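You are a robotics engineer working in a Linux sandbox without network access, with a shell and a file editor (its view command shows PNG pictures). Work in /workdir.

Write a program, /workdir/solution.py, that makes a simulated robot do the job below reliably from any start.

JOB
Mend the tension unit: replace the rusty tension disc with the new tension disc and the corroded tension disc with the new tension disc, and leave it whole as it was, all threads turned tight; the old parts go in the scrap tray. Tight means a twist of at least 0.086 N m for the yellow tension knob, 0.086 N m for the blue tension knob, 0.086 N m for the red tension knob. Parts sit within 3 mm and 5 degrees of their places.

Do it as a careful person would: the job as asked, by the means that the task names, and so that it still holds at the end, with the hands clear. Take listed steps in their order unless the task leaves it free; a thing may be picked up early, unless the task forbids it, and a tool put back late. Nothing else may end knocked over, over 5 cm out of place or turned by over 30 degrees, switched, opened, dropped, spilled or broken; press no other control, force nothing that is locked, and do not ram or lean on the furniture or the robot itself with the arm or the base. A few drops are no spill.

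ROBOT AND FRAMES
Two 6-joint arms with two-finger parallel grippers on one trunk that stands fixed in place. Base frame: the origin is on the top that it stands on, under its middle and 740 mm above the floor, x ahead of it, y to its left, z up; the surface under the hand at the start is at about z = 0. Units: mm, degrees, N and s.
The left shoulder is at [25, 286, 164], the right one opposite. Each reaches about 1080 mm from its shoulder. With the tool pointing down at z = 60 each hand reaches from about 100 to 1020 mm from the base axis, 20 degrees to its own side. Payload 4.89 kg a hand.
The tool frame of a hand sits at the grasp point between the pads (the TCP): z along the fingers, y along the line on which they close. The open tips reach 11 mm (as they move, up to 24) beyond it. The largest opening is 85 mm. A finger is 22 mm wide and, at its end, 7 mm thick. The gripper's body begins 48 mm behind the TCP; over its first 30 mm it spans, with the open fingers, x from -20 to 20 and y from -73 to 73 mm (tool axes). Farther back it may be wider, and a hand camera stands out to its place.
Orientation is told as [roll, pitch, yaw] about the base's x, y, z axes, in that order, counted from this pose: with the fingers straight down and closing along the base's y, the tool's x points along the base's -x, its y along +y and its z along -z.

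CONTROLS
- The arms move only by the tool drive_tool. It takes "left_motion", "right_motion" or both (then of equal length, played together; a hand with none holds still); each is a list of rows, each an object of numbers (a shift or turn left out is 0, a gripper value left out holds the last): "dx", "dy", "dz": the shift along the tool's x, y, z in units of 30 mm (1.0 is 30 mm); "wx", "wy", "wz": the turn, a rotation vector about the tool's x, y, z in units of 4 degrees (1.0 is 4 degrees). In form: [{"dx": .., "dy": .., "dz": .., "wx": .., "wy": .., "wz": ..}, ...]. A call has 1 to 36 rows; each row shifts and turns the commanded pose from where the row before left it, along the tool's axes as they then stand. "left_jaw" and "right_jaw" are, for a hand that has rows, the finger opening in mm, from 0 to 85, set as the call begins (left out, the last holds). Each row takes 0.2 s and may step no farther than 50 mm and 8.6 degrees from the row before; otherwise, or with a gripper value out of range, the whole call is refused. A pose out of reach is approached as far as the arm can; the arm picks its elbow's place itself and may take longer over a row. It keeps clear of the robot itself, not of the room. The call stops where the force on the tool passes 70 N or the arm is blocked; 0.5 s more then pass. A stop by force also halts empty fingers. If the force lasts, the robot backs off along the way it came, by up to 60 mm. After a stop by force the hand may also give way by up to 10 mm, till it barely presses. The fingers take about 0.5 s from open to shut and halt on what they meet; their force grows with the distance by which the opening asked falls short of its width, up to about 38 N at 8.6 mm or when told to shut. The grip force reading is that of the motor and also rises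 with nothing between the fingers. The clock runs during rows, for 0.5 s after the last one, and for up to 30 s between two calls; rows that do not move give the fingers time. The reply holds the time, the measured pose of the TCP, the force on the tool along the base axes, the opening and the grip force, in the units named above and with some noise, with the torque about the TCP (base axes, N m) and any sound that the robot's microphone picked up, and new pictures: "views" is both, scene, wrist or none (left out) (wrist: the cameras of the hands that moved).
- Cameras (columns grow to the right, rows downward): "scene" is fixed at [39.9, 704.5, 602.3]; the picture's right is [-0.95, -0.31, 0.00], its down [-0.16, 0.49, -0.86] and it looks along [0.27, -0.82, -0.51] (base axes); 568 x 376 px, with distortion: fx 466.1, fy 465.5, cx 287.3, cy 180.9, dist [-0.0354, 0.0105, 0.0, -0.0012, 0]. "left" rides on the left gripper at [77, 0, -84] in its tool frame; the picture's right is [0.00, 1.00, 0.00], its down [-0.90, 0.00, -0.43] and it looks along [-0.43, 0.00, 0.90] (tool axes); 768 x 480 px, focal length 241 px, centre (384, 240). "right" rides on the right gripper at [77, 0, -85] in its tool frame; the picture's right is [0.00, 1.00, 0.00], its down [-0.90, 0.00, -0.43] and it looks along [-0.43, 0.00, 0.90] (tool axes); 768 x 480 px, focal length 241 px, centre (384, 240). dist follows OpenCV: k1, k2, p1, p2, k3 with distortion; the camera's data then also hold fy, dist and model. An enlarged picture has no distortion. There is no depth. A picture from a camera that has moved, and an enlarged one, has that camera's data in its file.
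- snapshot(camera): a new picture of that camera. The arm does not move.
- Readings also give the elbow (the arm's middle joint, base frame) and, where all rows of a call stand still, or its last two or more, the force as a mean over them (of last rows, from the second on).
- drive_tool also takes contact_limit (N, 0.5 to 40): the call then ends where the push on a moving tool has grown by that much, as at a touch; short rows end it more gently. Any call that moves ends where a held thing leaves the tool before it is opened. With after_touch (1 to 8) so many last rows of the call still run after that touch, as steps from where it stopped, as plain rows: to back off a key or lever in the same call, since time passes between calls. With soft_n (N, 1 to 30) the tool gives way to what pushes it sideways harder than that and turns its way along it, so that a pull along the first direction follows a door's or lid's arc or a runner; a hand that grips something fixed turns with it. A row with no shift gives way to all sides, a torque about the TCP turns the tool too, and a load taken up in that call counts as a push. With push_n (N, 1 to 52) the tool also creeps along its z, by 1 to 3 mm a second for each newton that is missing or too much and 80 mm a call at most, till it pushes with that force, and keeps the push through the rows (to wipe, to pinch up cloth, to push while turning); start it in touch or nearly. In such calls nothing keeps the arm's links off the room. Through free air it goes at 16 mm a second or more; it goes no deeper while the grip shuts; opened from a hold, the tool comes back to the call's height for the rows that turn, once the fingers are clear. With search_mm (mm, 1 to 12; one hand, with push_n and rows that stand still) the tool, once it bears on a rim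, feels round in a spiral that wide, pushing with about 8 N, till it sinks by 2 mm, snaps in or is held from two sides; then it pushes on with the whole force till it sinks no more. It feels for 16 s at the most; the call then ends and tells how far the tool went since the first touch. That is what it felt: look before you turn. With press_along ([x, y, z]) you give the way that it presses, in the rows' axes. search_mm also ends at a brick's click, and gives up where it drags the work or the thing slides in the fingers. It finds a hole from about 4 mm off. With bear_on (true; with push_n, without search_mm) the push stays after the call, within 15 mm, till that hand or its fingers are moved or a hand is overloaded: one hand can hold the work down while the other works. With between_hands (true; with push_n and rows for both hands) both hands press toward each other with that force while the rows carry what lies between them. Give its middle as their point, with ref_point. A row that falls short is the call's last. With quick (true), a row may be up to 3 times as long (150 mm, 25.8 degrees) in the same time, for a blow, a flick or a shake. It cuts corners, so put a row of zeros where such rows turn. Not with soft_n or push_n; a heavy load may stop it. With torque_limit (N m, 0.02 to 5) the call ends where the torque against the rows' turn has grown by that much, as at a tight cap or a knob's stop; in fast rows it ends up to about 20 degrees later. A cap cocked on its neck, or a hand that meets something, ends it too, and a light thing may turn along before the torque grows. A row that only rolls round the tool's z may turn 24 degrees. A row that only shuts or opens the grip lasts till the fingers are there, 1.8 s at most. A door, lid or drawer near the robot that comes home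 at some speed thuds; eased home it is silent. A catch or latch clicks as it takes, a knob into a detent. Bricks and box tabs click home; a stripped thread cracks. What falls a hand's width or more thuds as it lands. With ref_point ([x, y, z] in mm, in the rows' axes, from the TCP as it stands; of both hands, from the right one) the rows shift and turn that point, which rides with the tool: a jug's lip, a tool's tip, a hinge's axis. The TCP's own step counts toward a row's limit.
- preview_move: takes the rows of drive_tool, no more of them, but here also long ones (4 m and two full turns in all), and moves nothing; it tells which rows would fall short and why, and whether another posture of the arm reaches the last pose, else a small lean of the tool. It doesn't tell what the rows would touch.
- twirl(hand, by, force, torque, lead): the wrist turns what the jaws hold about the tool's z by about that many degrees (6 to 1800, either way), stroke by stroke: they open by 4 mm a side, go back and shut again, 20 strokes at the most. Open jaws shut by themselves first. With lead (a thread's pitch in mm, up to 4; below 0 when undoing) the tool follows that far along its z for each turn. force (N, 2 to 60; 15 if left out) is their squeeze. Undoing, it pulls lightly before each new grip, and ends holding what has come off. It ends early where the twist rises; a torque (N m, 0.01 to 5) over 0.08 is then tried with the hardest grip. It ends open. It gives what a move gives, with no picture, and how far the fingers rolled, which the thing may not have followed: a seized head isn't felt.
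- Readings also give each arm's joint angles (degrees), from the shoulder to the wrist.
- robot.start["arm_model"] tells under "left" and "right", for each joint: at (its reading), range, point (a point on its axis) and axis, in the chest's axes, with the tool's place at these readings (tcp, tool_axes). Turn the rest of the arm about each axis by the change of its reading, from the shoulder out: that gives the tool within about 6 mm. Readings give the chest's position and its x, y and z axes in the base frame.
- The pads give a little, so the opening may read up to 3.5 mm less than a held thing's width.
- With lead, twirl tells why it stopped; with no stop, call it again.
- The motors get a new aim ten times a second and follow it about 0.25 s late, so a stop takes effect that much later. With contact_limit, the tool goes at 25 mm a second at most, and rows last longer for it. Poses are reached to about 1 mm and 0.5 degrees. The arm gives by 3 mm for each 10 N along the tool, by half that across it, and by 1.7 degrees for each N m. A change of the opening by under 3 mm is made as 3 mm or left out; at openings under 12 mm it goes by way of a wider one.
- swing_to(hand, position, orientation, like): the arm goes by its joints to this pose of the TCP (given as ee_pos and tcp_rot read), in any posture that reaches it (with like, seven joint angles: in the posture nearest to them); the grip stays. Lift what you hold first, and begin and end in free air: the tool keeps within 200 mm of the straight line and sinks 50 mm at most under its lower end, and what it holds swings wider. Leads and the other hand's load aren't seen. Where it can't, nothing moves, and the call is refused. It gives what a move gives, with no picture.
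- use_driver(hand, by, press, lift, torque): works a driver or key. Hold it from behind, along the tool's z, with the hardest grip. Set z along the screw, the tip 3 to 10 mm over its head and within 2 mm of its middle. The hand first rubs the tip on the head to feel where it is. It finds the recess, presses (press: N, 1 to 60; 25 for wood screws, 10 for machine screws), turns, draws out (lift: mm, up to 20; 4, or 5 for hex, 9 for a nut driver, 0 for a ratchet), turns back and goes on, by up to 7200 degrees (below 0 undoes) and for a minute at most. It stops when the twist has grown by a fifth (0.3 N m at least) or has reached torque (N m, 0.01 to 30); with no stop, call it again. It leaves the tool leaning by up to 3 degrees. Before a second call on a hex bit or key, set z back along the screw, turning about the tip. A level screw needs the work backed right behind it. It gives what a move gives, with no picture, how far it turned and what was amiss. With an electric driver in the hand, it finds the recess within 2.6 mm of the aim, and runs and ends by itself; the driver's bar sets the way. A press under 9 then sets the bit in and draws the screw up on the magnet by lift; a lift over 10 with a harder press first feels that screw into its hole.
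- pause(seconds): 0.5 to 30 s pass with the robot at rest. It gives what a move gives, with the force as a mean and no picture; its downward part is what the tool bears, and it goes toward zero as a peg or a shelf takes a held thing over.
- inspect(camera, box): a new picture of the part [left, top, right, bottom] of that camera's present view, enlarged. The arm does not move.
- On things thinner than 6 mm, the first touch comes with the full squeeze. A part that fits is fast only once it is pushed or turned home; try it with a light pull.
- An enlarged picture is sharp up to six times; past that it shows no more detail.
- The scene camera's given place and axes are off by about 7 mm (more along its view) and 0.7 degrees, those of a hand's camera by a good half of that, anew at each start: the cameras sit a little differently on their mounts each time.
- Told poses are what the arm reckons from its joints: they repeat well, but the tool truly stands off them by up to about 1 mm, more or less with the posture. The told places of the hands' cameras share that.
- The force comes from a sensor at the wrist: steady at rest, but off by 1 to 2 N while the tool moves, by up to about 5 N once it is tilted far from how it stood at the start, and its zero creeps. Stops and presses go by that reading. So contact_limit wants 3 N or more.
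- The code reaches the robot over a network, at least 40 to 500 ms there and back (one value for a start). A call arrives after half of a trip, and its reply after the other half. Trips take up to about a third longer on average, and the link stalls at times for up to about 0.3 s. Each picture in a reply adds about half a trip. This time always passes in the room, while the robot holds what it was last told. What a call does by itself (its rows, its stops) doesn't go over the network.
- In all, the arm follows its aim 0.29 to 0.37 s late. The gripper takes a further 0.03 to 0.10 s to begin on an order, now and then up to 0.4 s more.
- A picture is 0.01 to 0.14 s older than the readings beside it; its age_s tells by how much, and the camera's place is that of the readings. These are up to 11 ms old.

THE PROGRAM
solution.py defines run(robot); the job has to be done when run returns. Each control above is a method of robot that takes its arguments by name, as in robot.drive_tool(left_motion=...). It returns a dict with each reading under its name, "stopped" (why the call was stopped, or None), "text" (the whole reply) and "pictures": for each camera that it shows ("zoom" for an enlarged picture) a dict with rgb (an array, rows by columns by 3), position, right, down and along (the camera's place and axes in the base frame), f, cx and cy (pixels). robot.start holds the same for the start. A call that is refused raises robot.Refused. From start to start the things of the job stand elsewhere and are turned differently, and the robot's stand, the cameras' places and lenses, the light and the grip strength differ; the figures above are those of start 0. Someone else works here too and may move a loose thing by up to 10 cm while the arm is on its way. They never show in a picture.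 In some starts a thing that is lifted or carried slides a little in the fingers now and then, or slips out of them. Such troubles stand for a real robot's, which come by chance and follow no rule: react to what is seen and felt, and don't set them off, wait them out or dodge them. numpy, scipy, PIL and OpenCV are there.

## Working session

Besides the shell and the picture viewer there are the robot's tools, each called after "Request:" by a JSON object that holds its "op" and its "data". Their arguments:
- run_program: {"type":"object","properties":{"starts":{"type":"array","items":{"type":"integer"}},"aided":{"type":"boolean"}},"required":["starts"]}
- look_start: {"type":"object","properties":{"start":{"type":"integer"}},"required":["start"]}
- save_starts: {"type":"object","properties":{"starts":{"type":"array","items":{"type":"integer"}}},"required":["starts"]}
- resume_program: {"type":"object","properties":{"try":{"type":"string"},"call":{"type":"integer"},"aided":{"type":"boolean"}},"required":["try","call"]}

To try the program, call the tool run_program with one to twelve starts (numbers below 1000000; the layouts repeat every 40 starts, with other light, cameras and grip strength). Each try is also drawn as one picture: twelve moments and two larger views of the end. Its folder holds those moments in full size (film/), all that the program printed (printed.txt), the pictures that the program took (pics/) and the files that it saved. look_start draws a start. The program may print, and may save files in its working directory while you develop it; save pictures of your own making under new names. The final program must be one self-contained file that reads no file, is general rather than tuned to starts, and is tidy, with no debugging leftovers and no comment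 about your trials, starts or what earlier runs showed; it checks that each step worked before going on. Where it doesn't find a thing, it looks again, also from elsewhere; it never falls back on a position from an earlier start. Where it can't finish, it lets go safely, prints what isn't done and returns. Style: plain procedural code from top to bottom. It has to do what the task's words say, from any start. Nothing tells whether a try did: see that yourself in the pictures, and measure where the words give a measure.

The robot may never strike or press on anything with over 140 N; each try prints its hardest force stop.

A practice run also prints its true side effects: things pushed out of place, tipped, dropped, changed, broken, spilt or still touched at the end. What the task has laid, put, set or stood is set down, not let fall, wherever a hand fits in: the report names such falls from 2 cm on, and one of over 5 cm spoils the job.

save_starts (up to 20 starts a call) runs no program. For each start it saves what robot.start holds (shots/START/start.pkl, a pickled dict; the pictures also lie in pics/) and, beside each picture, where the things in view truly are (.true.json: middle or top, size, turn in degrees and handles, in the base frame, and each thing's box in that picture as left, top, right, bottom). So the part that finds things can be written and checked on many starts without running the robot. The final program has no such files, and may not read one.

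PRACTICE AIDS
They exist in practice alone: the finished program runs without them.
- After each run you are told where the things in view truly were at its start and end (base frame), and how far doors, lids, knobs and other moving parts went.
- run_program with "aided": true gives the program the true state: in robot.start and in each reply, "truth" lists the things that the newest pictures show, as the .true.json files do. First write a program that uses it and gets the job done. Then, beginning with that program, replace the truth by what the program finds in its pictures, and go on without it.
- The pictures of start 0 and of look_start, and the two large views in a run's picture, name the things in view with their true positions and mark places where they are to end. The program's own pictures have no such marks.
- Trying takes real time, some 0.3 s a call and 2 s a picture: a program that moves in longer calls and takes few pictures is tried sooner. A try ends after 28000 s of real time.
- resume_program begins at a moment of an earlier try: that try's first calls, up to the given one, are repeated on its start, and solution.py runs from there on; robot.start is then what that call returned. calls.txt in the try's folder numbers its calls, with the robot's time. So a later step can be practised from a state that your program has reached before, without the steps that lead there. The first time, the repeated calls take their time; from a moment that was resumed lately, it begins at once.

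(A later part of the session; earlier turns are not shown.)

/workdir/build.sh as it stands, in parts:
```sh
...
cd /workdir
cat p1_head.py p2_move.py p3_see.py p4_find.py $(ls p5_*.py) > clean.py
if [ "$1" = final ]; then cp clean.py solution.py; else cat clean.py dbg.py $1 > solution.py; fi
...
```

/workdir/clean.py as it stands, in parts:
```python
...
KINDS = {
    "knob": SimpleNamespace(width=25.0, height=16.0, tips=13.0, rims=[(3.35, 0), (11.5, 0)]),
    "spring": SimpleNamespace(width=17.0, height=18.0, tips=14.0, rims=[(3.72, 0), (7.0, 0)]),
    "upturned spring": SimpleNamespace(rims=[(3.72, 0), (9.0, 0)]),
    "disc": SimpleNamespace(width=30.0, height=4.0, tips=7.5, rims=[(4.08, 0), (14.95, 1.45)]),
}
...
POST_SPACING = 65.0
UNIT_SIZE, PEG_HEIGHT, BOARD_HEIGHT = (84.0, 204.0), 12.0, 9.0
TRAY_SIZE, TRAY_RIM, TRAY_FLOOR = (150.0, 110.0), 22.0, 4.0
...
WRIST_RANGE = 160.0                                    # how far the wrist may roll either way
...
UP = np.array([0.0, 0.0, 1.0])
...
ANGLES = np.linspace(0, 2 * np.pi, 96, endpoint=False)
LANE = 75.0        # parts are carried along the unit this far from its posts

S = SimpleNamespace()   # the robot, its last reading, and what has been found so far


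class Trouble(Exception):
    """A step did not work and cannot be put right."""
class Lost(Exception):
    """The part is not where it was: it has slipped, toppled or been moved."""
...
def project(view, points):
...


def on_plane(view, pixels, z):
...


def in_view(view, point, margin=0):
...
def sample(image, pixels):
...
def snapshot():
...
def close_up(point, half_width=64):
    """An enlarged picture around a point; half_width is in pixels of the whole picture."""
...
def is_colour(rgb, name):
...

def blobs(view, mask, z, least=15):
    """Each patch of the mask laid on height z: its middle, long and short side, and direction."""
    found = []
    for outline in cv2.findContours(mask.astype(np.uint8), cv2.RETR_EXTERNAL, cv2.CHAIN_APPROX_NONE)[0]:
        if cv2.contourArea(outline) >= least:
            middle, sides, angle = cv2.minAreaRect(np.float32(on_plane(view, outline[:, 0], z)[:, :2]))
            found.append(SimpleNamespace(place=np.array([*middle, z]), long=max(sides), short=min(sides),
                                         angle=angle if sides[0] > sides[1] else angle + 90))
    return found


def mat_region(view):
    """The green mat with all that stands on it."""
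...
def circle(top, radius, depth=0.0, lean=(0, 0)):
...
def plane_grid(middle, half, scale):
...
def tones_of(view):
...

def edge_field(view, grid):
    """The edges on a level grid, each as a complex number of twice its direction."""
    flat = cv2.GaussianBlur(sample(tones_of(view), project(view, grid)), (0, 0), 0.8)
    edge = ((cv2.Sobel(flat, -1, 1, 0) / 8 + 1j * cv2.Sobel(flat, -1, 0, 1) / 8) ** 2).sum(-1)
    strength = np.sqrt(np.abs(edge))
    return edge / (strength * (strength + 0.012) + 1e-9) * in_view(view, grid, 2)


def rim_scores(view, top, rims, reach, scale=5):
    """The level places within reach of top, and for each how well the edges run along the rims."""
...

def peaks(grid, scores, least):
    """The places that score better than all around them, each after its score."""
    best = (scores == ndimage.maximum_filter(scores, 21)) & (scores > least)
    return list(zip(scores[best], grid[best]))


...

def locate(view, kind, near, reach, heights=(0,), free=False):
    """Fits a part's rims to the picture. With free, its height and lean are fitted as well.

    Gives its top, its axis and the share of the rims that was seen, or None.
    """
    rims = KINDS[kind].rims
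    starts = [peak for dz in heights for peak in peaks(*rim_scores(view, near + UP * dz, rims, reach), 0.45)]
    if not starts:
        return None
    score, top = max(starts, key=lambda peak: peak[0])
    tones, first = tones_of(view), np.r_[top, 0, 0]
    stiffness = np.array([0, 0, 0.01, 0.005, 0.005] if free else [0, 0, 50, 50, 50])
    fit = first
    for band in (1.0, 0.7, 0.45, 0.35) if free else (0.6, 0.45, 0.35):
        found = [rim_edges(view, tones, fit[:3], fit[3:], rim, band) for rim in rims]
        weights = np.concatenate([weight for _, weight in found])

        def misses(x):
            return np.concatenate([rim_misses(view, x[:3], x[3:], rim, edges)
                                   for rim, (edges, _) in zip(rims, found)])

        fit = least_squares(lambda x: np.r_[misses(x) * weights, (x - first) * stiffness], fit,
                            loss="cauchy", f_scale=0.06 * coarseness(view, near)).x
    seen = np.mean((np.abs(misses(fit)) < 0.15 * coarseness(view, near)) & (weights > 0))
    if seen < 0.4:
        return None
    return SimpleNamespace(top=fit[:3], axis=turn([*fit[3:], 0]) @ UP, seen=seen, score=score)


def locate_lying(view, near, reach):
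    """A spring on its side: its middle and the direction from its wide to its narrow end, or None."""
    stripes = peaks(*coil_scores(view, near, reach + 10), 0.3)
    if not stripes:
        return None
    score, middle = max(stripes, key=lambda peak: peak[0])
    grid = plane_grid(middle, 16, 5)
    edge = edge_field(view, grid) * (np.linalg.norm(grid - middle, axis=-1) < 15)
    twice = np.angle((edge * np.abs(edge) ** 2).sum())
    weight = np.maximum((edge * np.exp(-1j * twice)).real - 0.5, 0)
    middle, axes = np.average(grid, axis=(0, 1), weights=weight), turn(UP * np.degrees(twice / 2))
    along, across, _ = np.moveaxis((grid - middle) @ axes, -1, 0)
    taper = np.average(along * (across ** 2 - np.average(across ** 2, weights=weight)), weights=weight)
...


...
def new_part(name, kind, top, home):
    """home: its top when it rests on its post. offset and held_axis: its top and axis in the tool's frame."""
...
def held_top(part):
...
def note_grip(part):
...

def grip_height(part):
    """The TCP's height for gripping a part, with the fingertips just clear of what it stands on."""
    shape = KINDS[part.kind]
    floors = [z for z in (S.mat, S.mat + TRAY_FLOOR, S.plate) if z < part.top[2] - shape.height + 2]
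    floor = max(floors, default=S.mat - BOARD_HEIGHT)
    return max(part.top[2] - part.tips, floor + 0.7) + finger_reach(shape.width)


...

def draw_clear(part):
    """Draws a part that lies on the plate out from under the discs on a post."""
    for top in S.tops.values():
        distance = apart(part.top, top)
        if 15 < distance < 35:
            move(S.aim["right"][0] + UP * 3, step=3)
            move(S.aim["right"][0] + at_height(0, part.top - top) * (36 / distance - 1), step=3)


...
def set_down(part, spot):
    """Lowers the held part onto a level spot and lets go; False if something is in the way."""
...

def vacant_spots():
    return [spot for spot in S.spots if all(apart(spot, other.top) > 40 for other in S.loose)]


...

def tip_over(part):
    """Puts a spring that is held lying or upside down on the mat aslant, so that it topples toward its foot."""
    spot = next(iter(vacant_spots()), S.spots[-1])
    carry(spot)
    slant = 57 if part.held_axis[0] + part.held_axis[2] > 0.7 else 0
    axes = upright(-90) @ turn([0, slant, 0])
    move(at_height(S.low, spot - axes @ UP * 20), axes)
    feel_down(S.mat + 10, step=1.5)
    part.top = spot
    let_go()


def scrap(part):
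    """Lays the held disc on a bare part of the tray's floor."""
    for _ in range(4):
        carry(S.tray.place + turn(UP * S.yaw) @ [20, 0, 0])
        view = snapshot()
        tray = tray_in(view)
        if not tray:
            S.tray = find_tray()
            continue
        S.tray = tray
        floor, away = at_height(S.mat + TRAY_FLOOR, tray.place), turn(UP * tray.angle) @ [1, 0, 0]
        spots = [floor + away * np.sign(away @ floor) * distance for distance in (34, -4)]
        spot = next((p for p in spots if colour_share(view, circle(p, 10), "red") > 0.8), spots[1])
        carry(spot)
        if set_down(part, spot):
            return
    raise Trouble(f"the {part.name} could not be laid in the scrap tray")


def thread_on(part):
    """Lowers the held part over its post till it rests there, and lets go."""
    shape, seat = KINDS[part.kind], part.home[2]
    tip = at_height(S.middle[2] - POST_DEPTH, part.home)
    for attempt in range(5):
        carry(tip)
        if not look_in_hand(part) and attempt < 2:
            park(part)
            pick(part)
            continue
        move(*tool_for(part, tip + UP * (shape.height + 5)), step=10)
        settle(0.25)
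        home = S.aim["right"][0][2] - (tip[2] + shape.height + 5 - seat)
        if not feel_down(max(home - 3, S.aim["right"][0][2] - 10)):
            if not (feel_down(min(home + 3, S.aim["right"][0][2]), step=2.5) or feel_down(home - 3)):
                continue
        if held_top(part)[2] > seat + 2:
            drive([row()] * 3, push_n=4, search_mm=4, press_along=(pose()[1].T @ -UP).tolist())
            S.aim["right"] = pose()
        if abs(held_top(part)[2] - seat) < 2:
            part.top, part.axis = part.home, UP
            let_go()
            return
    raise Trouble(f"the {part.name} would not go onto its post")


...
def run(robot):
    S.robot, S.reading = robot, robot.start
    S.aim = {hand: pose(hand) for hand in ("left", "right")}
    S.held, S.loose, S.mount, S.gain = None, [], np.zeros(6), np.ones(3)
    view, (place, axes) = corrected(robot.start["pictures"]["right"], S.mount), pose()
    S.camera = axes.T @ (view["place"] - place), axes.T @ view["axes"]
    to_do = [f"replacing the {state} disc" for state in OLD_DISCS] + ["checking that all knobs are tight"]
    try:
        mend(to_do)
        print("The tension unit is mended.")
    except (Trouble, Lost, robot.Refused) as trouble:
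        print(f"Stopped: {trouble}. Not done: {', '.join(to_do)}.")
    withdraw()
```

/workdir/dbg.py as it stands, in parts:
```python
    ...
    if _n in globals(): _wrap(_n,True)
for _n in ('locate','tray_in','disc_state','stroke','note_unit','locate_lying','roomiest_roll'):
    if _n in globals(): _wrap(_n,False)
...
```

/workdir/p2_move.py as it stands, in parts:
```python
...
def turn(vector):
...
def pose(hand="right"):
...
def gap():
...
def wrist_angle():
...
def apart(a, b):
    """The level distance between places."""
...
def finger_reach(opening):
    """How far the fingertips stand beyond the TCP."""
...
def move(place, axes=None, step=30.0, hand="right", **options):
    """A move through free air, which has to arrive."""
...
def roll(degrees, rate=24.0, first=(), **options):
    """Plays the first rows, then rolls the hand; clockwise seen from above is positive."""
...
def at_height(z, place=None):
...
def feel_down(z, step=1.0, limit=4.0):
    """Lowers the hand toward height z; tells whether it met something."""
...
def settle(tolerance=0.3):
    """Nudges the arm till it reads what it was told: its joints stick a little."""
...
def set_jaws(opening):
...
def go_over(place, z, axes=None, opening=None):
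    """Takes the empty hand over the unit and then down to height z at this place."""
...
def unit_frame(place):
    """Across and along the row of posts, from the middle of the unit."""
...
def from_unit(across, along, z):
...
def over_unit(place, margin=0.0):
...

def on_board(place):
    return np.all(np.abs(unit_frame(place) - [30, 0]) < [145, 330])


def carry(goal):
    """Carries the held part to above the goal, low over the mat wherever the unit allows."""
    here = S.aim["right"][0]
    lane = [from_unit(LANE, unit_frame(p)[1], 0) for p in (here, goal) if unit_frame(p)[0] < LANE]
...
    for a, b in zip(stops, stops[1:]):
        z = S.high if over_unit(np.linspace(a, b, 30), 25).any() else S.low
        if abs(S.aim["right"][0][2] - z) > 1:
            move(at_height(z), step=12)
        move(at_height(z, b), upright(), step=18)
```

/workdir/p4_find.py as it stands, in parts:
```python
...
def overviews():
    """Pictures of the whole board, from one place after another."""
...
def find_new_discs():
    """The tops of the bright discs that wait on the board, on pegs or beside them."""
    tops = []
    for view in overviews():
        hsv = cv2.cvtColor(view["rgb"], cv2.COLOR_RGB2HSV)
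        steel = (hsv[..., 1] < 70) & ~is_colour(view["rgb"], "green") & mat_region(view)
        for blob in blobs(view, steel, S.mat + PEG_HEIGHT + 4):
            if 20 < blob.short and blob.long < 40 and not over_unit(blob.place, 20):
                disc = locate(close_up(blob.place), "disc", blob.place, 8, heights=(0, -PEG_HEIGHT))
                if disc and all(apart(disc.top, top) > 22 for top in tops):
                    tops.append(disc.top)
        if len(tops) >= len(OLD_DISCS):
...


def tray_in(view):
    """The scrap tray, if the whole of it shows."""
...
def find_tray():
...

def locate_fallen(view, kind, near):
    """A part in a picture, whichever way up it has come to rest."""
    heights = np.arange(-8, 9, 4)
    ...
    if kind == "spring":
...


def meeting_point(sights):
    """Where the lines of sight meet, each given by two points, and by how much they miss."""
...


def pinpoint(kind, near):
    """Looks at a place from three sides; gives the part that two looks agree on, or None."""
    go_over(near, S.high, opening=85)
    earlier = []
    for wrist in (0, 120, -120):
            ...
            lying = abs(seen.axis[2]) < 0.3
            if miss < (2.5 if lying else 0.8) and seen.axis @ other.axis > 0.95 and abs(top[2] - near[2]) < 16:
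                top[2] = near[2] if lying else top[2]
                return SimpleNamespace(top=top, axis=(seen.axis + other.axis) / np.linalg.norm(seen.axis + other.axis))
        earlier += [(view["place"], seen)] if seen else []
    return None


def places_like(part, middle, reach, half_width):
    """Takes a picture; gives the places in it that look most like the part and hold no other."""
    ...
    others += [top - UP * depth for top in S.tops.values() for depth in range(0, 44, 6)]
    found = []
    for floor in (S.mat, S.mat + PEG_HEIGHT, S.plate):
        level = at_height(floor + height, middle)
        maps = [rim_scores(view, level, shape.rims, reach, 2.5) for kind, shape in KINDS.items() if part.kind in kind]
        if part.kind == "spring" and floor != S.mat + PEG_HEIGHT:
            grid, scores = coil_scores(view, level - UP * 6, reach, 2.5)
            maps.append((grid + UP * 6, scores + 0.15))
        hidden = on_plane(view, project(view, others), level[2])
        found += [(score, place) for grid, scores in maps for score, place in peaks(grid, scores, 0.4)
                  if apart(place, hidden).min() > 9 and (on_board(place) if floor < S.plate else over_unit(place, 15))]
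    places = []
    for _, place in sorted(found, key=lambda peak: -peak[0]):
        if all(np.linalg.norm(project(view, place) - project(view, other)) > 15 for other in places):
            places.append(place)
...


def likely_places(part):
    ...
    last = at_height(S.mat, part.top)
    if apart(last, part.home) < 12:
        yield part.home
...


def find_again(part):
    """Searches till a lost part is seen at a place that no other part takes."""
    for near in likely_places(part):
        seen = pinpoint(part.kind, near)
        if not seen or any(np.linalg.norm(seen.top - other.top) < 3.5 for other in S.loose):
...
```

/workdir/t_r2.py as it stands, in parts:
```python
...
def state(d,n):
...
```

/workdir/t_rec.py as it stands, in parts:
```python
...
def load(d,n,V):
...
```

```bash
cd /workdir; python3 - <<'E'
def sub(s,a,b):
    assert s.count(a)==1,(s.count(a),a)
    return s.replace(a,b)
def cut(s,a,b,new):
    i=s.index(a); j=s.index(b,i); return s[:i]+new+s[j:]
s=open('p1_head.py').read()
s=sub(s,'UNIT_SIZE, PEG_HEIGHT, BOARD_HEIGHT = (84.0, 204.0), 12.0, 9.0','UNIT_SIZE, PEG_HEIGHT = (86.0, 218.0), 12.0')
s=sub(s,'''LANE = 75.0        # parts are carried along the unit this far from its posts
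''','''LANE = 75.0        # parts are carried along the unit this far from its posts
FAR_SIDE = 225.0   # the hand keeps this near to the posts, clear of what stands behind the board
LEVEL = [(0, 0)]
ASLANT = LEVEL + [(22 * np.cos(a), 22 * np.sin(a)) for a in ANGLES[::12]]
''')
open('p1_head.py','w').write(s)

s=open('p2_move.py').read()
s=cut(s,'def on_board','def carry','''def go_to_look(place, z):
    """Takes the open hand as near over a place as there is room to roll it."""
    go_over(from_unit(*np.clip(unit_frame(place), [20, -280], [FAR_SIDE - 85, 200]), 0), z, opening=85)


''')
open('p2_move.py','w').write(s)

s=open('p3_see.py').read()
s=sub(s,'''def blobs(''','''def is_steel(rgb):
    return (cv2.cvtColor(rgb, cv2.COLOR_RGB2HSV)[..., 1] < 70) & ~is_colour(rgb, "green")


def blobs(''')
s=cut(s,'def edge_field','def peaks','''def edge_field(view, grid, faint=0.012):
    """The edges on a level grid, each as a complex number of twice its direction; faint ones count less."""
    flat = cv2.GaussianBlur(sample(tones_of(view), project(view, grid)), (0, 0), 0.8)
    edge = ((cv2.Sobel(flat, -1, 1, 0) / 8 + 1j * cv2.Sobel(flat, -1, 0, 1) / 8) ** 2).sum(-1)
    strength = np.sqrt(np.abs(edge))
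    return edge / (strength * (strength + faint) + 1e-9) * in_view(view, grid, 2)


def rim_matches(view, top, rims, reach, least, leans=LEVEL, scale=5):
    """Places level with top and within reach where the edges run along the rims: score, place and lean."""
    edge = edge_field(view, plane_grid(top, reach + max(sum(rim) for rim in rims) + 4, scale))
    size, found = len(edge) - 2 * int(reach * scale), []
    for lean in leans:
        pattern = np.zeros((size, size), complex)
        for radius, depth in rims:
            seen = on_plane(view, project(view, circle(top, radius, depth, lean)), top[2]) - top
            tangent = (np.roll(seen, -1, 0) - np.roll(seen, 1, 0)) @ [1, 1j, 0]
            cells = np.clip(np.round(seen * scale).astype(int) + size // 2, 0, size - 1)
            np.add.at(pattern, (cells[:, 1], cells[:, 0]), -np.exp(2j * np.angle(tangent)) / len(ANGLES) / len(rims))
        scores = sum(cv2.matchTemplate(np.float32(part(edge)), np.float32(part(pattern)), cv2.TM_CCORR)
                     for part in (np.real, np.imag))
        found += [(*peak, lean) for peak in peaks(plane_grid(top, reach, scale), scores, least)]
    return found


def coil_matches(view, middle, reach, least, scale=5):
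    """Places within reach with a small patch of bold stripes, as of a spring on its side: score and place."""
    grid = plane_grid(middle, reach + 10, scale)
    edge = edge_field(view, grid, 0.06)
    near, around = (np.abs(ndimage.gaussian_filter(edge, width * scale, mode="constant")) for width in (5, 12))
    return peaks(grid, near - around, least)


''')
s=sub(s,'def locate(view, kind, near, reach, heights=(0,), free=False):','def locate(view, kind, near, reach, heights=(0,), free=False, least=0.45, leans=LEVEL):')
s=sub(s,'peak for dz in heights for peak in peaks(*rim_scores(view, near + UP * dz, rims, reach), 0.45)]','match for dz in heights for match in rim_matches(view, near + UP * dz, rims, reach, least, leans)]')
s=sub(s,'''    score, top = max(starts, key=lambda peak: peak[0])
    tones, first = tones_of(view), np.r_[top, 0, 0]''','''    score, top, lean = max(starts, key=lambda match: match[0])
    tones, first = tones_of(view), np.r_[top, lean]''')
s=cut(s,'    stripes = peaks(*coil','    twice =','''    stripes = coil_matches(view, near, reach, 0.13)
    if not stripes:
        return None
    score, middle = max(stripes, key=lambda match: match[0])
    grid = plane_grid(middle, 16, 5)
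    edge = edge_field(view, grid, 0.06) * (apart(grid, middle) < 15)
''')
s=sub(s,'.real - 0.5, 0)','.real - 0.35, 0) + 1e-9')
s=cut(s,'    taper = ','\n\n\n' if '\n\n\n' in s[s.index('    taper = '):] else '    return SimpleNamespace(top=middle','''    spread = np.average(across ** 2, weights=weight)
    if spread > 5.8 ** 2:
        return None
    taper = np.average(along * (across ** 2 - spread), weights=weight)
''')
open('p3_see.py','w').write(s)

s=open('p4_find.py').read()
s=sub(s,'''        hsv = cv2.cvtColor(view["rgb"], cv2.COLOR_RGB2HSV)
        steel = (hsv[..., 1] < 70) & ~is_colour(view["rgb"], "green") & mat_region(view)
        for blob in blobs(view, steel, S.mat + PEG_HEIGHT + 4):''','''        for blob in blobs(view, is_steel(view["rgb"]) & mat_region(view), S.mat + PEG_HEIGHT + 4):''')
s=cut(s,'def locate_fallen','def meeting_point','''def locate_fallen(view, kind, near, least):
    """A part in a picture, whichever way up it has come to rest."""
    heights = np.arange(-12, 9, 4)
    seen = locate(view, kind, near, 10, heights, True, least, ASLANT if kind == "disc" else LEVEL)
    if kind != "spring":
        return seen
    upturned = locate(view, "upturned spring", near, 10, heights, True, max(0.6, seen.score if seen else 0))
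    if upturned and is_steel(sample(view["rgb"], project(view, circle(upturned.top, 6.5))[None])).mean() > 0.5:
        upturned.axis = -upturned.axis
        return upturned
    return seen or locate_lying(view, near - UP * 6, 10)


''')
s=sub(s,'''def pinpoint(kind, near):''','''def pinpoint(kind, near, least):''')
s=sub(s,'''    go_over(near, S.high, opening=85)
    earlier''','''    go_to_look(near, S.high)
    earlier''')
s=sub(s,'locate_fallen(view, kind, near)\n','locate_fallen(view, kind, near, least)\n')
s=sub(s,'''                top[2] = near[2] if lying else top[2]
                return SimpleNamespace(top=top, axis=(seen.axis + other.axis) / np.linalg.norm(seen.axis + other.axis))
''','''                seen.top = at_height(near[2], top) if lying else top
                seen.axis = (seen.axis + other.axis) / np.linalg.norm(seen.axis + other.axis)
                return seen
''')
s=sub(s,'abs(top[2] - near[2]) < 16','abs(top[2] - near[2]) < 22')
s=cut(s,'    found = []\n    for floor in','    places = []','''    found = []
    for floor in (S.mat, S.mat + PEG_HEIGHT, S.plate):
        level = at_height(floor + height, middle)
        leans = ASLANT if part.kind == "disc" and floor != S.mat + PEG_HEIGHT else LEVEL
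        matches = [match[:2] for kind, shape in KINDS.items() if part.kind in kind
                   for match in rim_matches(view, level, shape.rims, reach, 0.4, leans, 2.5)]
        if part.kind == "spring" and floor != S.mat + PEG_HEIGHT:
            matches += [(score + 0.35, place + UP * 6)
                        for score, place in coil_matches(view, level - UP * 6, reach, 0.12, 2.5)]
        hidden = on_plane(view, project(view, others), level[2])
        found += [(score, place) for score, place in matches if apart(place, hidden).min() > 9
                  and (unit_frame(place)[0] < FAR_SIDE - 12 if floor < S.plate else over_unit(place, 15))]
''')
s=cut(s,'    if apart(last, part.home) < 12','def find_again','''    if apart(last, part.home) < 45:
        yield part.home
    go_to_look(last, S.high + 40)
    yield from places_like(part, last, 120, 128)
    yield part.home
    for _ in overviews():
        yield from places_like(part, at_height(S.mat), 220, 160)


''')
s=sub(s,'seen = pinpoint(part.kind, near)','seen = pinpoint(part.kind, near, 0.3 if near is part.home else 0.45)')
open('p4_find.py','w').write(s)

s=open('p5_job.py').read()
s=cut(s,'def grip_height','def draw_clear','''def room_around(points, part):
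    """How near the points come to anything but the part that stands higher than they do."""
    in_tray = (np.abs((points - S.tray.place) @ turn(UP * S.tray.angle))[:, :2] - np.divide(TRAY_SIZE, 2)).max(1)
    things = [(np.inf, FAR_SIDE - unit_frame(points)[:, 0]), (S.tray.place[2], np.abs(in_tray + 2) - 2),
              (S.plate - 4, (np.abs(unit_frame(points)) - np.divide(UNIT_SIZE, 2)).max(1))]
    things += [(other.top[2], apart(points, other.top) - KINDS[other.kind].width / 2) for other in S.loose]
    things += [(top[2] - depth, apart(points, top) - radius) for top in S.tops.values() if apart(top, part.top) > 5
               for radius, depth in ((12.5, 0), (15, 34))]
    return min(np.where(points[:, 2] < height, room, 9).min() for height, room in things)


def roomiest_grip(part, blocked):
    """The roll of the hand, and its shift along the pads, that leave fingers and camera most room at a part."""
    shape = KINDS[part.kind]
    tips = part.top - UP * min(shape.tips, shape.height)
    hand = np.array([(x, side * (shape.width / 2 + y), z) for x in (-11, 0, 11) for side in (-1, 1)
                     for y, z in ((5, 0), (13, 0), (20, -25), (37, -48), (50, -78))]
                    + [(77 + x, y, -85) for x in (-20, 20) for y in (-20, 20)])

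    def merit(grip):
        degrees, shift = grip
        axes = S.aim["right"][1] @ turn(UP * degrees)
        room, lean = room_around(tips + (hand + [shift, 0, 0]) @ axes.T, part), part.axis @ axes
        tried = any(abs((degrees - other + 90) % 180 - 90) < 35 for other in blocked)
        suits_lean = (6 + shift / 2) * lean[0] - 12 * abs(lean[1])
        return min(room, 6) + suits_lean - abs(shift) / 8 - abs(degrees) / 100 - 20 * tried

    rolls = [degrees for degrees in range(-320, 321, 10) if abs(wrist_angle() + degrees) < WRIST_RANGE]
    return max(((degrees, shift) for degrees in rolls for shift in (0, -6, 6)), key=merit)


def reach_for(part, tips):
    """Lowers the open fingers around a part, by that much or onto what it lies on; False if they are held up."""
    shape = KINDS[part.kind]
    settle(0.5)
    if feel_down(part.top[2] - tips + finger_reach(shape.width), step=1.5, limit=5):
        if pose()[0][2] - finger_reach(gap()) > part.top[2] - min(tips, shape.height) + 2:
            return False
        move(pose()[0] + UP * 0.6)
    settle(0.4)
    return True


def pick(part):
    """Looks at a part, grips it and checks the grip."""
    shape, blocked = KINDS[part.kind], []
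    S.loose = [other for other in S.loose if other is not part]
    at_home, just_seen, part.just_seen = np.allclose(part.top, part.home), part.just_seen, False
    for _ in range(3):
        go_over(part.top, S.high, opening=shape.width + 11)
        degrees, shift = (0, 0) if at_home else roomiest_grip(part, blocked)
        blocked.append(degrees)
        roll(degrees)
        if feel_down(part.top[2] + 38, step=5, limit=8):
            continue
        if not at_home and not just_seen:
            seen = locate(close_up(part.top), part.kind, part.top, 10)
            if not seen:
                raise Lost(f"the {part.name} is not where it was")
            part.top = seen.top
        move(at_height(S.aim["right"][0][2], part.top) + S.aim["right"][1] @ [shift, 0, 0])
        if reach_for(part, part.tips if at_home else shape.tips):
            set_jaws(shape.width - 9)
            if abs(gap() - shape.width) < 2:
                note_grip(part)
                draw_clear(part)
                return
            set_jaws(shape.width + 11)
            break
    raise Lost(f"the {part.name} could not be gripped")


''')
s=cut(s,'def vacant_spots','def tip_over','''def vacant_spots(part):
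    """Where a part can be put: on the mat, or a level disc on a knob there, which leaves room to grip it well."""
    stands = [other.top for other in S.loose if other.kind == "knob" and part.kind == "disc" and part.axis[2] > 0.99]
    return [spot for spot in stands + S.spots
            if all(apart(spot, other.top) > 40 or other.top[2] < spot[2] + 1 for other in S.loose)]


def park(part):
    for spot in vacant_spots(part):
        carry(spot)
        if set_down(part, spot):
            return
    raise Trouble(f"the {part.name} could not be set down")


''')
s=sub(s,'next(iter(vacant_spots()), S.spots[-1])','next(iter(vacant_spots(part)), S.spots[-1])')
s=cut(s,'def scrap','def thread_on','''def scrap(part):
    """Lays the held disc on the tray's floor, beside any that lies there."""
    for attempt in range(3):
        carry(S.tray.place + turn(UP * S.yaw) @ [30, 0, 0])
        S.tray = tray_in(snapshot()) or find_tray()
        floor, away = at_height(S.mat + TRAY_FLOOR, S.tray.place), turn(UP * S.tray.angle) @ [1, 0, 0]
        spot = floor + away * np.sign(away @ floor) * (38, 0, -38)[(S.scrapped + attempt) % 3]
        carry(spot)
        if set_down(part, spot):
            S.scrapped += 1
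            return
    raise Trouble(f"the {part.name} could not be laid in the scrap tray")


''')
s=sub(s,'''        if held_top(part)[2] > seat + 2:''','''        if held_top(part)[2] > seat + slack:''')
s=sub(s,'''        if abs(held_top(part)[2] - seat) < 2:''','''        if -2 < held_top(part)[2] - seat < slack:''')
s=sub(s,'''    tip = at_height(S.middle[2] - POST_DEPTH, part.home)
''','''    tip, slack = at_height(S.middle[2] - POST_DEPTH, part.home), 2 if part.kind == "knob" else 5
''')
s=sub(s,'S.held, S.loose, S.mount, S.gain = None, [], np.zeros(6), np.ones(3)','S.held, S.loose, S.scrapped, S.mount, S.gain = None, [], 0, np.zeros(6), np.ones(3)')
open('p5_job.py','w').write(s)
s=open('dbg.py').read()
s=s.replace("'roomiest_roll'","'roomiest_grip','reach_for'")
open('dbg.py','w').write(s)
E
cat > chk.py <<'E'
import ast,builtins
src=open('/workdir/clean.py').read(); t=ast.parse(src)
defined={n.name for n in ast.walk(t) if isinstance(n,(ast.FunctionDef,ast.ClassDef))}|{n.id for n in ast.walk(t) if isinstance(n,ast.Name) and isinstance(n.ctx,ast.Store)}|{a.arg for n in ast.walk(t) if isinstance(n,ast.arguments) for a in n.args+[x for x in (n.kwarg,n.vararg) if x]}|{(a.asname or a.name) for n in ast.walk(t) if isinstance(n,(ast.Import,ast.ImportFrom)) for a in n.names}|{n.name for n in ast.walk(t) if isinstance(n,ast.ExceptHandler)}
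used={n.id for n in ast.walk(t) if isinstance(n,ast.Name) and isinstance(n.ctx,ast.Load)}
print('undefined',used-defined-set(dir(builtins)),'unused',defined-used-{None,'run','_'},'long',[i+1 for i,l in enumerate(src.split('\n')) if len(l)>120])
E
./build.sh; python3 chk.py; tail -n 24 p3_see.py
cat > t_r4.py <<'E'
from t_r2 import *
import t_rec as T,time
P=[];N=[]
for d in sorted(glob.glob('runs/019_*')):
    V=pickle.load(open(d+'/views.pkl','rb'))
    for c in pickle.load(open(d+'/cases.pkl','rb')):
        if c['hover'] and c['kind']=='spring':
            cen=np.array(c['truth'][0]['centre']); o=[]
            for n in c['hover']:
                l=locate_fallen(load(d,n,V),'spring',cen+[2,1,10],0.45)
                o.append('-' if not l else '%.2f(%+.1f,%+.1f)a%d z%.1f'%(l.score,*(l.top-cen)[:2],np.degrees(np.arctan2(l.axis[1],l.axis[0])),l.axis[2]))
            print(c['truth'][0]['tilt'],o)
for d in sorted(glob.glob('runs/020_*')):
    V=pickle.load(open(d+'/views.pkl','rb')); L=open(d+'/log.txt').read()
    for m in list(re.finditer(r'locate_lying\(view#(\d+), (\[.*?\])',L))[::2]:
        l=locate_lying(load(d,int(m.group(1)),V),np.array(eval(m.group(2))),10); N.append(l and round(l.score,2))
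print(len(N),[x for x in N if x])
for d,ns in(('runs/020_start12',(289,296,299,302,305)),('runs/020_start11',(170,173,176,179,182))):
    V=pickle.load(open(d+'/views.pkl','rb'))
    for n in ns:
        state(d,n-1); v=load(d,n,V); T.close_up=lambda *a:v; t=time.time()
        print(n,[p.round().tolist() for p in places_like(new_part('d','disc',None,None),at_height(S.mat,v['pose'][0]),220,160)],round(time.time()-t,1))
E
python3 t_r4.py
```

```text
1091 clean.py
undefined set() unused {'taper'} long []
    if seen < 0.4:
        return None
    return SimpleNamespace(top=fit[:3], axis=turn([*fit[3:], 0]) @ UP, seen=seen, score=score)


def locate_lying(view, near, reach):
    """A spring on its side: its middle and the direction from its wide to its narrow end, or None."""
    stripes = coil_matches(view, near, reach, 0.13)
    if not stripes:
        return None
    score, middle = max(stripes, key=lambda match: match[0])
    grid = plane_grid(middle, 16, 5)
    edge = edge_field(view, grid, 0.06) * (apart(grid, middle) < 15)
    twice = np.angle((edge * np.abs(edge) ** 2).sum())
    weight = np.maximum((edge * np.exp(-1j * twice)).real - 0.35, 0) + 1e-9
    middle, axes = np.average(grid, axis=(0, 1), weights=weight), turn(UP * np.degrees(twice / 2))
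    along, across, _ = np.moveaxis((grid - middle) @ axes, -1, 0)
    spread = np.average(across ** 2, weights=weight)
    if spread > 5.8 ** 2:
        return None
    taper = np.average(along * (across ** 2 - spread), weights=weight)



0 ['0.59(-0.3,+0.4)a31 z1.0', '0.77(-0.5,-0.2)a150 z1.0', '0.86(+0.1,+0.2)a158 z1.0']
96 ['-', '-', '-']
180 ['0.80(-0.9,-0.6)a151 z-1.0', '0.93(-0.8,-1.2)a-63 z-1.0', '0.86(-0.4,-0.9)a-162 z-1.0']
180 ['0.79(-0.5,+0.3)a103 z-1.0', '0.92(-0.6,-0.6)a-158 z-1.0', '0.88(+0.1,-0.2)a150 z-1.0']
0 ['0.66(-0.4,+0.9)a-52 z1.0', '0.89(-0.6,-0.0)a38 z1.0', '0.67(+0.2,-0.0)a-136 z1.0']
96 ['-', '-', '-']
0 ['0.73(-0.2,+0.6)a-78 z1.0', '0.90(-0.4,-0.3)a121 z1.0', '0.86(+0.7,-0.0)a-150 z1.0']
0 ['0.81(-0.1,+0.4)a-109 z1.0', '0.92(-0.5,-0.1)a-179 z1.0', '0.92(+0.3,-0.5)a177 z1.0']
96 ['-', '-', '-']
99 []
289 [] 2.4
296 [[408.0, 95.0, 13.0]] 2.6
299 [[400.0, 85.0, 25.0]] 2.6
302 [[408.0, 95.0, 13.0]] 2.6
305 [[408.0, 96.0, 13.0]] 2.6
170 [] 2.9
173 [[417.0, 118.0, 13.0]] 2.7
176 [[241.0, -162.0, 13.0]] 2.7
179 [[420.0, 118.0, 13.0]] 2.9
182 [[418.0, 122.0, 13.0]] 2.9
```

```bash
cd /workdir && tail -40 p3_see.py && cat build.sh
```

```text
        return None
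    score, top, lean = max(starts, key=lambda match: match[0])
    tones, first = tones_of(view), np.r_[top, lean]
    stiffness = np.array([0, 0, 0.01, 0.005, 0.005] if free else [0, 0, 50, 50, 50])
    fit = first
    for band in (1.0, 0.7, 0.45, 0.35) if free else (0.6, 0.45, 0.35):
        found = [rim_edges(view, tones, fit[:3], fit[3:], rim, band) for rim in rims]
        weights = np.concatenate([weight for _, weight in found])

        def misses(x):
            return np.concatenate([rim_misses(view, x[:3], x[3:], rim, edges)
                                   for rim, (edges, _) in zip(rims, found)])

        fit = least_squares(lambda x: np.r_[misses(x) * weights, (x - first) * stiffness], fit,
                            loss="cauchy", f_scale=0.06 * coarseness(view, near)).x
    seen = np.mean((np.abs(misses(fit)) < 0.15 * coarseness(view, near)) & (weights > 0))
    if seen < 0.4:
        return None
    return SimpleNamespace(top=fit[:3], axis=turn([*fit[3:], 0]) @ UP, seen=seen, score=score)


def locate_lying(view, near, reach):
    """A spring on its side: its middle and the direction from its wide to its narrow end, or None."""
    stripes = coil_matches(view, near, reach, 0.13)
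    if not stripes:
        return None
    score, middle = max(stripes, key=lambda match: match[0])
    grid = plane_grid(middle, 16, 5)
    edge = edge_field(view, grid, 0.06) * (apart(grid, middle) < 15)
    twice = np.angle((edge * np.abs(edge) ** 2).sum())
    weight = np.maximum((edge * np.exp(-1j * twice)).real - 0.35, 0) + 1e-9
    middle, axes = np.average(grid, axis=(0, 1), weights=weight), turn(UP * np.degrees(twice / 2))
    along, across, _ = np.moveaxis((grid - middle) @ axes, -1, 0)
    spread = np.average(across ** 2, weights=weight)
    if spread > 5.8 ** 2:
        return None
    taper = np.average(along * (across ** 2 - spread), weights=weight)



#!/bin/bash
cd /workdir
cat p1_head.py p2_move.py p3_see.py p4_find.py $(ls p5_*.py) > clean.py
if [ "$1" = final ]; then cp clean.py solution.py; else cat clean.py dbg.py $1 > solution.py; fi
python3 -c "import ast;ast.parse(open('solution.py').read())" && wc -l clean.py
```

```bash
cd /workdir && python3 - <<'E'
s=open('p3_see.py').read().rstrip('\n')
s+="\n    return SimpleNamespace(top=middle, axis=-np.sign(taper) * axes[:, 0], score=score)\n\n\n"
open('p3_see.py','w').write(s)
E
./build.sh; python3 chk.py; timeout 560 python3 t_r4.py 2>&1 | tail -50
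```

```text
1091 clean.py
undefined set() unused set() long []
0 ['0.59(-0.3,+0.4)a31 z1.0', '0.77(-0.5,-0.2)a150 z1.0', '0.86(+0.1,+0.2)a158 z1.0']
96 ['0.23(+0.1,-0.6)a66 z0.0', '0.23(+0.3,+0.2)a66 z0.0', '0.25(+1.3,-0.7)a63 z0.0']
180 ['0.80(-0.9,-0.6)a151 z-1.0', '0.93(-0.8,-1.2)a-63 z-1.0', '0.86(-0.4,-0.9)a-162 z-1.0']
180 ['0.79(-0.5,+0.3)a103 z-1.0', '0.92(-0.6,-0.6)a-158 z-1.0', '0.88(+0.1,-0.2)a150 z-1.0']
0 ['0.66(-0.4,+0.9)a-52 z1.0', '0.89(-0.6,-0.0)a38 z1.0', '0.67(+0.2,-0.0)a-136 z1.0']
96 ['0.25(+1.2,-0.2)a8 z0.0', '0.23(+0.7,-1.4)a2 z0.0', '0.21(+0.1,-1.0)a5 z0.0']
0 ['0.73(-0.2,+0.6)a-78 z1.0', '0.90(-0.4,-0.3)a121 z1.0', '0.86(+0.7,-0.0)a-150 z1.0']
0 ['0.81(-0.1,+0.4)a-109 z1.0', '0.92(-0.5,-0.1)a-179 z1.0', '0.92(+0.3,-0.5)a177 z1.0']
96 ['0.24(-0.7,+0.4)a-179 z-0.0', '0.24(-0.6,-0.6)a179 z-0.0', '0.19(-1.4,+0.1)a-178 z-0.0']
99 [np.float32(0.16), np.float32(0.14)]
289 [] 2.8
296 [[408.0, 95.0, 13.0]] 2.8
299 [[400.0, 85.0, 25.0]] 2.8
302 [[408.0, 95.0, 13.0]] 2.8
305 [[408.0, 96.0, 13.0]] 2.7
170 [] 2.7
173 [[417.0, 118.0, 13.0]] 2.7
176 [[241.0, -162.0, 13.0]] 2.7
179 [[420.0, 118.0, 13.0]] 2.7
182 [[418.0, 122.0, 13.0]] 2.7
```

```bash
cd /workdir && cat p1_head.py p2_move.py
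```

```text
"""Mend the tension unit: swap the rusty and the corroded disc for new ones.

The right hand does the work and finds everything with its own camera. For each
old disc it takes off the parts above it and stands them on the mat, lays the old
disc in the scrap tray, fits a new one, rebuilds the stack and tightens the knob.
Lengths are in mm, angles in degrees. A part's place is the middle of its top face.
"""
from types import SimpleNamespace

import cv2
import numpy as np
from scipy import ndimage
from scipy.optimize import least_squares
from scipy.spatial.transform import Rotation

# Parts. rims: the circles seen from above, as (radius, depth under the top face).
# tips: how far under the top face the fingertips reach when they grip.
KINDS = {
    "knob": SimpleNamespace(width=25.0, height=16.0, tips=13.0, rims=[(3.35, 0), (11.5, 0)]),
    "spring": SimpleNamespace(width=17.0, height=18.0, tips=14.0, rims=[(3.72, 0), (7.0, 0)]),
    "upturned spring": SimpleNamespace(rims=[(3.72, 0), (9.0, 0)]),
    "disc": SimpleNamespace(width=30.0, height=4.0, tips=7.5, rims=[(4.08, 0), (14.95, 1.45)]),
}
UPPER_DISC_TIPS = 4.4                                  # any deeper, and the disc under it is gripped too
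# The stack on a post, from the top: kind, and depth of its top under that of the tight knob.
STACK = [("knob", 0.0), ("spring", 16.0), ("disc", 34.0), ("disc", 38.0)]
POST_DEPTH, PLATE_DEPTH, MAT_DEPTH = 5.0, 56.0, 86.0   # under the top of a tight knob
POST_SPACING = 65.0
UNIT_SIZE, PEG_HEIGHT = (86.0, 218.0), 12.0
TRAY_SIZE, TRAY_RIM, TRAY_FLOOR = (150.0, 110.0), 22.0, 4.0
PITCH, THREAD_LENGTH = 1.0, 6.4
TIGHTEN_TO = 0.17                                      # N m, twice the twist that counts as tight
WRIST_RANGE = 160.0                                    # how far the wrist may roll either way
# Colours, as hue range in degrees and least saturation.
COLOURS = {"red": (-15, 12, 0.5), "rusty": (12, 36, 0.55), "yellow": (38, 70, 0.5),
           "green": (105, 185, 0.2), "corroded": (120, 185, 0.22), "blue": (200, 250, 0.45)}
MAT_COLOUR = np.array([67.0, 118.0, 96.0])             # in white light
KNOBS = ("yellow", "blue", "red")
OLD_DISCS = ("rusty", "corroded")

UP = np.array([0.0, 0.0, 1.0])
DOWN_POSE = np.diag([-1.0, 1.0, -1.0])
ANGLES = np.linspace(0, 2 * np.pi, 96, endpoint=False)
LANE = 75.0        # parts are carried along the unit this far from its posts
FAR_SIDE = 225.0   # the hand keeps this near to the posts, clear of what stands behind the board
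LEVEL = [(0, 0)]
ASLANT = LEVEL + [(22 * np.cos(a), 22 * np.sin(a)) for a in ANGLES[::12]]

S = SimpleNamespace()   # the robot, its last reading, and what has been found so far


class Trouble(Exception):
    """A step did not work and cannot be put right."""


class Lost(Exception):
    """The part is not where it was: it has slipped, toppled or been moved."""


# ---------------------------------------------------------------- moving

def turn(vector):
    return Rotation.from_rotvec(vector, degrees=True).as_matrix()


def turn_between(a, b):
    """Rotation vector from orientation a to b, in a's axes."""
    return Rotation.from_matrix(a.T @ b).as_rotvec(degrees=True)


def upright(yaw=0.0):
    """Fingers straight down, closing along the row of posts, plus a yaw."""
    return turn(UP * (S.yaw + yaw)) @ DOWN_POSE


def pose(hand="right"):
    axes = Rotation.from_euler("xyz", S.reading[hand + "_tcp_rot"], degrees=True).as_matrix()
    return np.array(S.reading[hand + "_ee_pos"], float), axes @ DOWN_POSE


def gap():
    return S.reading["right_finger_gap"]


def wrist_angle():
    return S.reading["right_joint angles"][6]


def apart(a, b):
    """The level distance between places."""
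    return np.linalg.norm(np.subtract(a, b)[..., :2], axis=-1)


def finger_reach(opening):
    """How far the fingertips stand beyond the TCP."""
    return np.interp(opening, [0, 18, 24, 30, 40, 60, 85], [23.8, 24, 23.9, 23.4, 22.4, 18.6, 10.6])


def row(shift=(0, 0, 0), spin=(0, 0, 0)):
    values = np.r_[np.divide(shift, 30), np.divide(spin, 4)]
    return dict(zip(("dx", "dy", "dz", "wx", "wy", "wz"), map(float, values)))


def drive(rows, hand="right", **options):
    """Plays the rows; returns why they were stopped, or None."""
    for first in range(0, len(rows), 36):
        S.reading = S.robot.drive_tool(**{hand + "_motion": rows[first:first + 36]}, **options)
        if S.reading["stopped"]:
            S.aim[hand] = pose(hand)
            break
    if hand == "right" and S.held and gap() < S.held.grip - 2.5:
        part, S.held = S.held, None
        part.top = held_top(part)
        raise Lost(f"the {part.name} has slipped out of the fingers")
    return S.reading["stopped"]


def glide(place, axes=None, step=30.0, hand="right", **options):
    """A straight move; the wrist rolls whichever way its joint allows."""
    start, start_axes = S.aim[hand]
    place, axes = np.array(place, float), start_axes if axes is None else axes
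    change = start_axes.T @ axes
    roll = np.degrees(np.arctan2(change[1, 0] - change[0, 1], change[0, 0] + change[1, 1]))
    lean = turn_between(np.eye(3), change @ turn(-roll * UP))
    if hand == "right" and abs(roll) > 10 and abs(wrist_angle() + roll) > 175:
        roll -= np.copysign(360, roll)
    count = int(max(1, np.ceil(np.linalg.norm(place - start) / step),
                    np.ceil((abs(roll) + np.linalg.norm(lean)) / 8)))
    way = [start_axes @ turn(lean * k / count) @ turn(roll * UP * k / count) for k in range(count + 1)]
    rows = [row(a.T @ (place - start) / count, turn_between(a, b)) for a, b in zip(way, way[1:])]
    S.aim[hand] = place, axes
    return drive(rows, hand, **options)


def move(place, axes=None, step=30.0, hand="right", **options):
    """A move through free air, which has to arrive."""
    stopped = glide(place, axes, step, hand, **options)
    now, now_axes = pose(hand)
    if stopped or np.linalg.norm(now - place) > 8 or np.linalg.norm(turn_between(now_axes, S.aim[hand][1])) > 4:
        S.aim[hand] = now, now_axes
        raise Trouble(f"the {hand} hand did not reach {np.round(place)} ({stopped or 'out of reach'})")


def roll(degrees, rate=24.0, first=(), **options):
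    """Plays the first rows, then rolls the hand; clockwise seen from above is positive."""
    count = max(1, int(np.ceil(abs(degrees) / rate)))
    place, axes = S.aim["right"]
    S.aim["right"] = place, axes @ turn(UP * degrees)
    return drive([*first] + [row(spin=UP * degrees / count)] * count, **options)


def at_height(z, place=None):
    place = S.aim["right"][0] if place is None else place
    return np.array([place[0], place[1], z])


def feel_down(z, step=1.0, limit=4.0):
    """Lowers the hand toward height z; tells whether it met something."""
    return bool(glide(at_height(z), step=step, contact_limit=limit))


def settle(tolerance=0.3):
    """Nudges the arm till it reads what it was told: its joints stick a little."""
    place, axes = S.aim["right"]
    for attempt in range(8):
        now, now_axes = pose()
        miss, twist = place - now, turn_between(now_axes, axes)
        if np.abs(miss).max() < tolerance + 0.03 * attempt and np.abs(twist).max() < 0.5:
            return
        if drive([row(0.6 * axes.T @ miss, 0.6 * twist * (np.abs(twist) > 0.3))], contact_limit=8):
            return


def set_jaws(opening):
    drive([row()] * 3, right_jaw=float(np.clip(opening, 0, 85)))


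def let_go():
    width, S.held = gap(), None
    set_jaws(width + 10)


def rise():
    """Straight up, to where the fingers and what they hold clear the knobs."""
    if S.aim["right"][0][2] < S.high - 1:
        move(at_height(S.high), step=12)


def go_over(place, z, axes=None, opening=None):
    """Takes the empty hand over the unit and then down to height z at this place."""
    rise()
    jaws = {} if opening is None else {"right_jaw": float(min(opening, 85))}
    move(at_height(max(z, S.high), place), upright() if axes is None else axes, step=40, **jaws)
    if z < S.high:
        move(at_height(z, place), step=20)


def unit_frame(place):
    """Across and along the row of posts, from the middle of the unit."""
    return ((np.asarray(place) - S.middle) @ turn(UP * S.yaw))[..., :2]


def from_unit(across, along, z):
    return at_height(z, S.middle + turn(UP * S.yaw) @ [across, along, 0])


def over_unit(place, margin=0.0):
    return np.all(np.abs(unit_frame(place)) < np.add([45, 112], margin), axis=-1)


def go_to_look(place, z):
    """Takes the open hand as near over a place as there is room to roll it."""
    go_over(from_unit(*np.clip(unit_frame(place), [20, -280], [FAR_SIDE - 85, 200]), 0), z, opening=85)


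def carry(goal):
    """Carries the held part to above the goal, low over the mat wherever the unit allows."""
    here = S.aim["right"][0]
    lane = [from_unit(LANE, unit_frame(p)[1], 0) for p in (here, goal) if unit_frame(p)[0] < LANE]
    stops = [here, *lane, goal] if apart(goal, here) > 40 else [here, goal]
    for a, b in zip(stops, stops[1:]):
        z = S.high if over_unit(np.linspace(a, b, 30), 25).any() else S.low
        if abs(S.aim["right"][0][2] - z) > 1:
            move(at_height(z), step=12)
        move(at_height(z, b), upright(), step=18)
```

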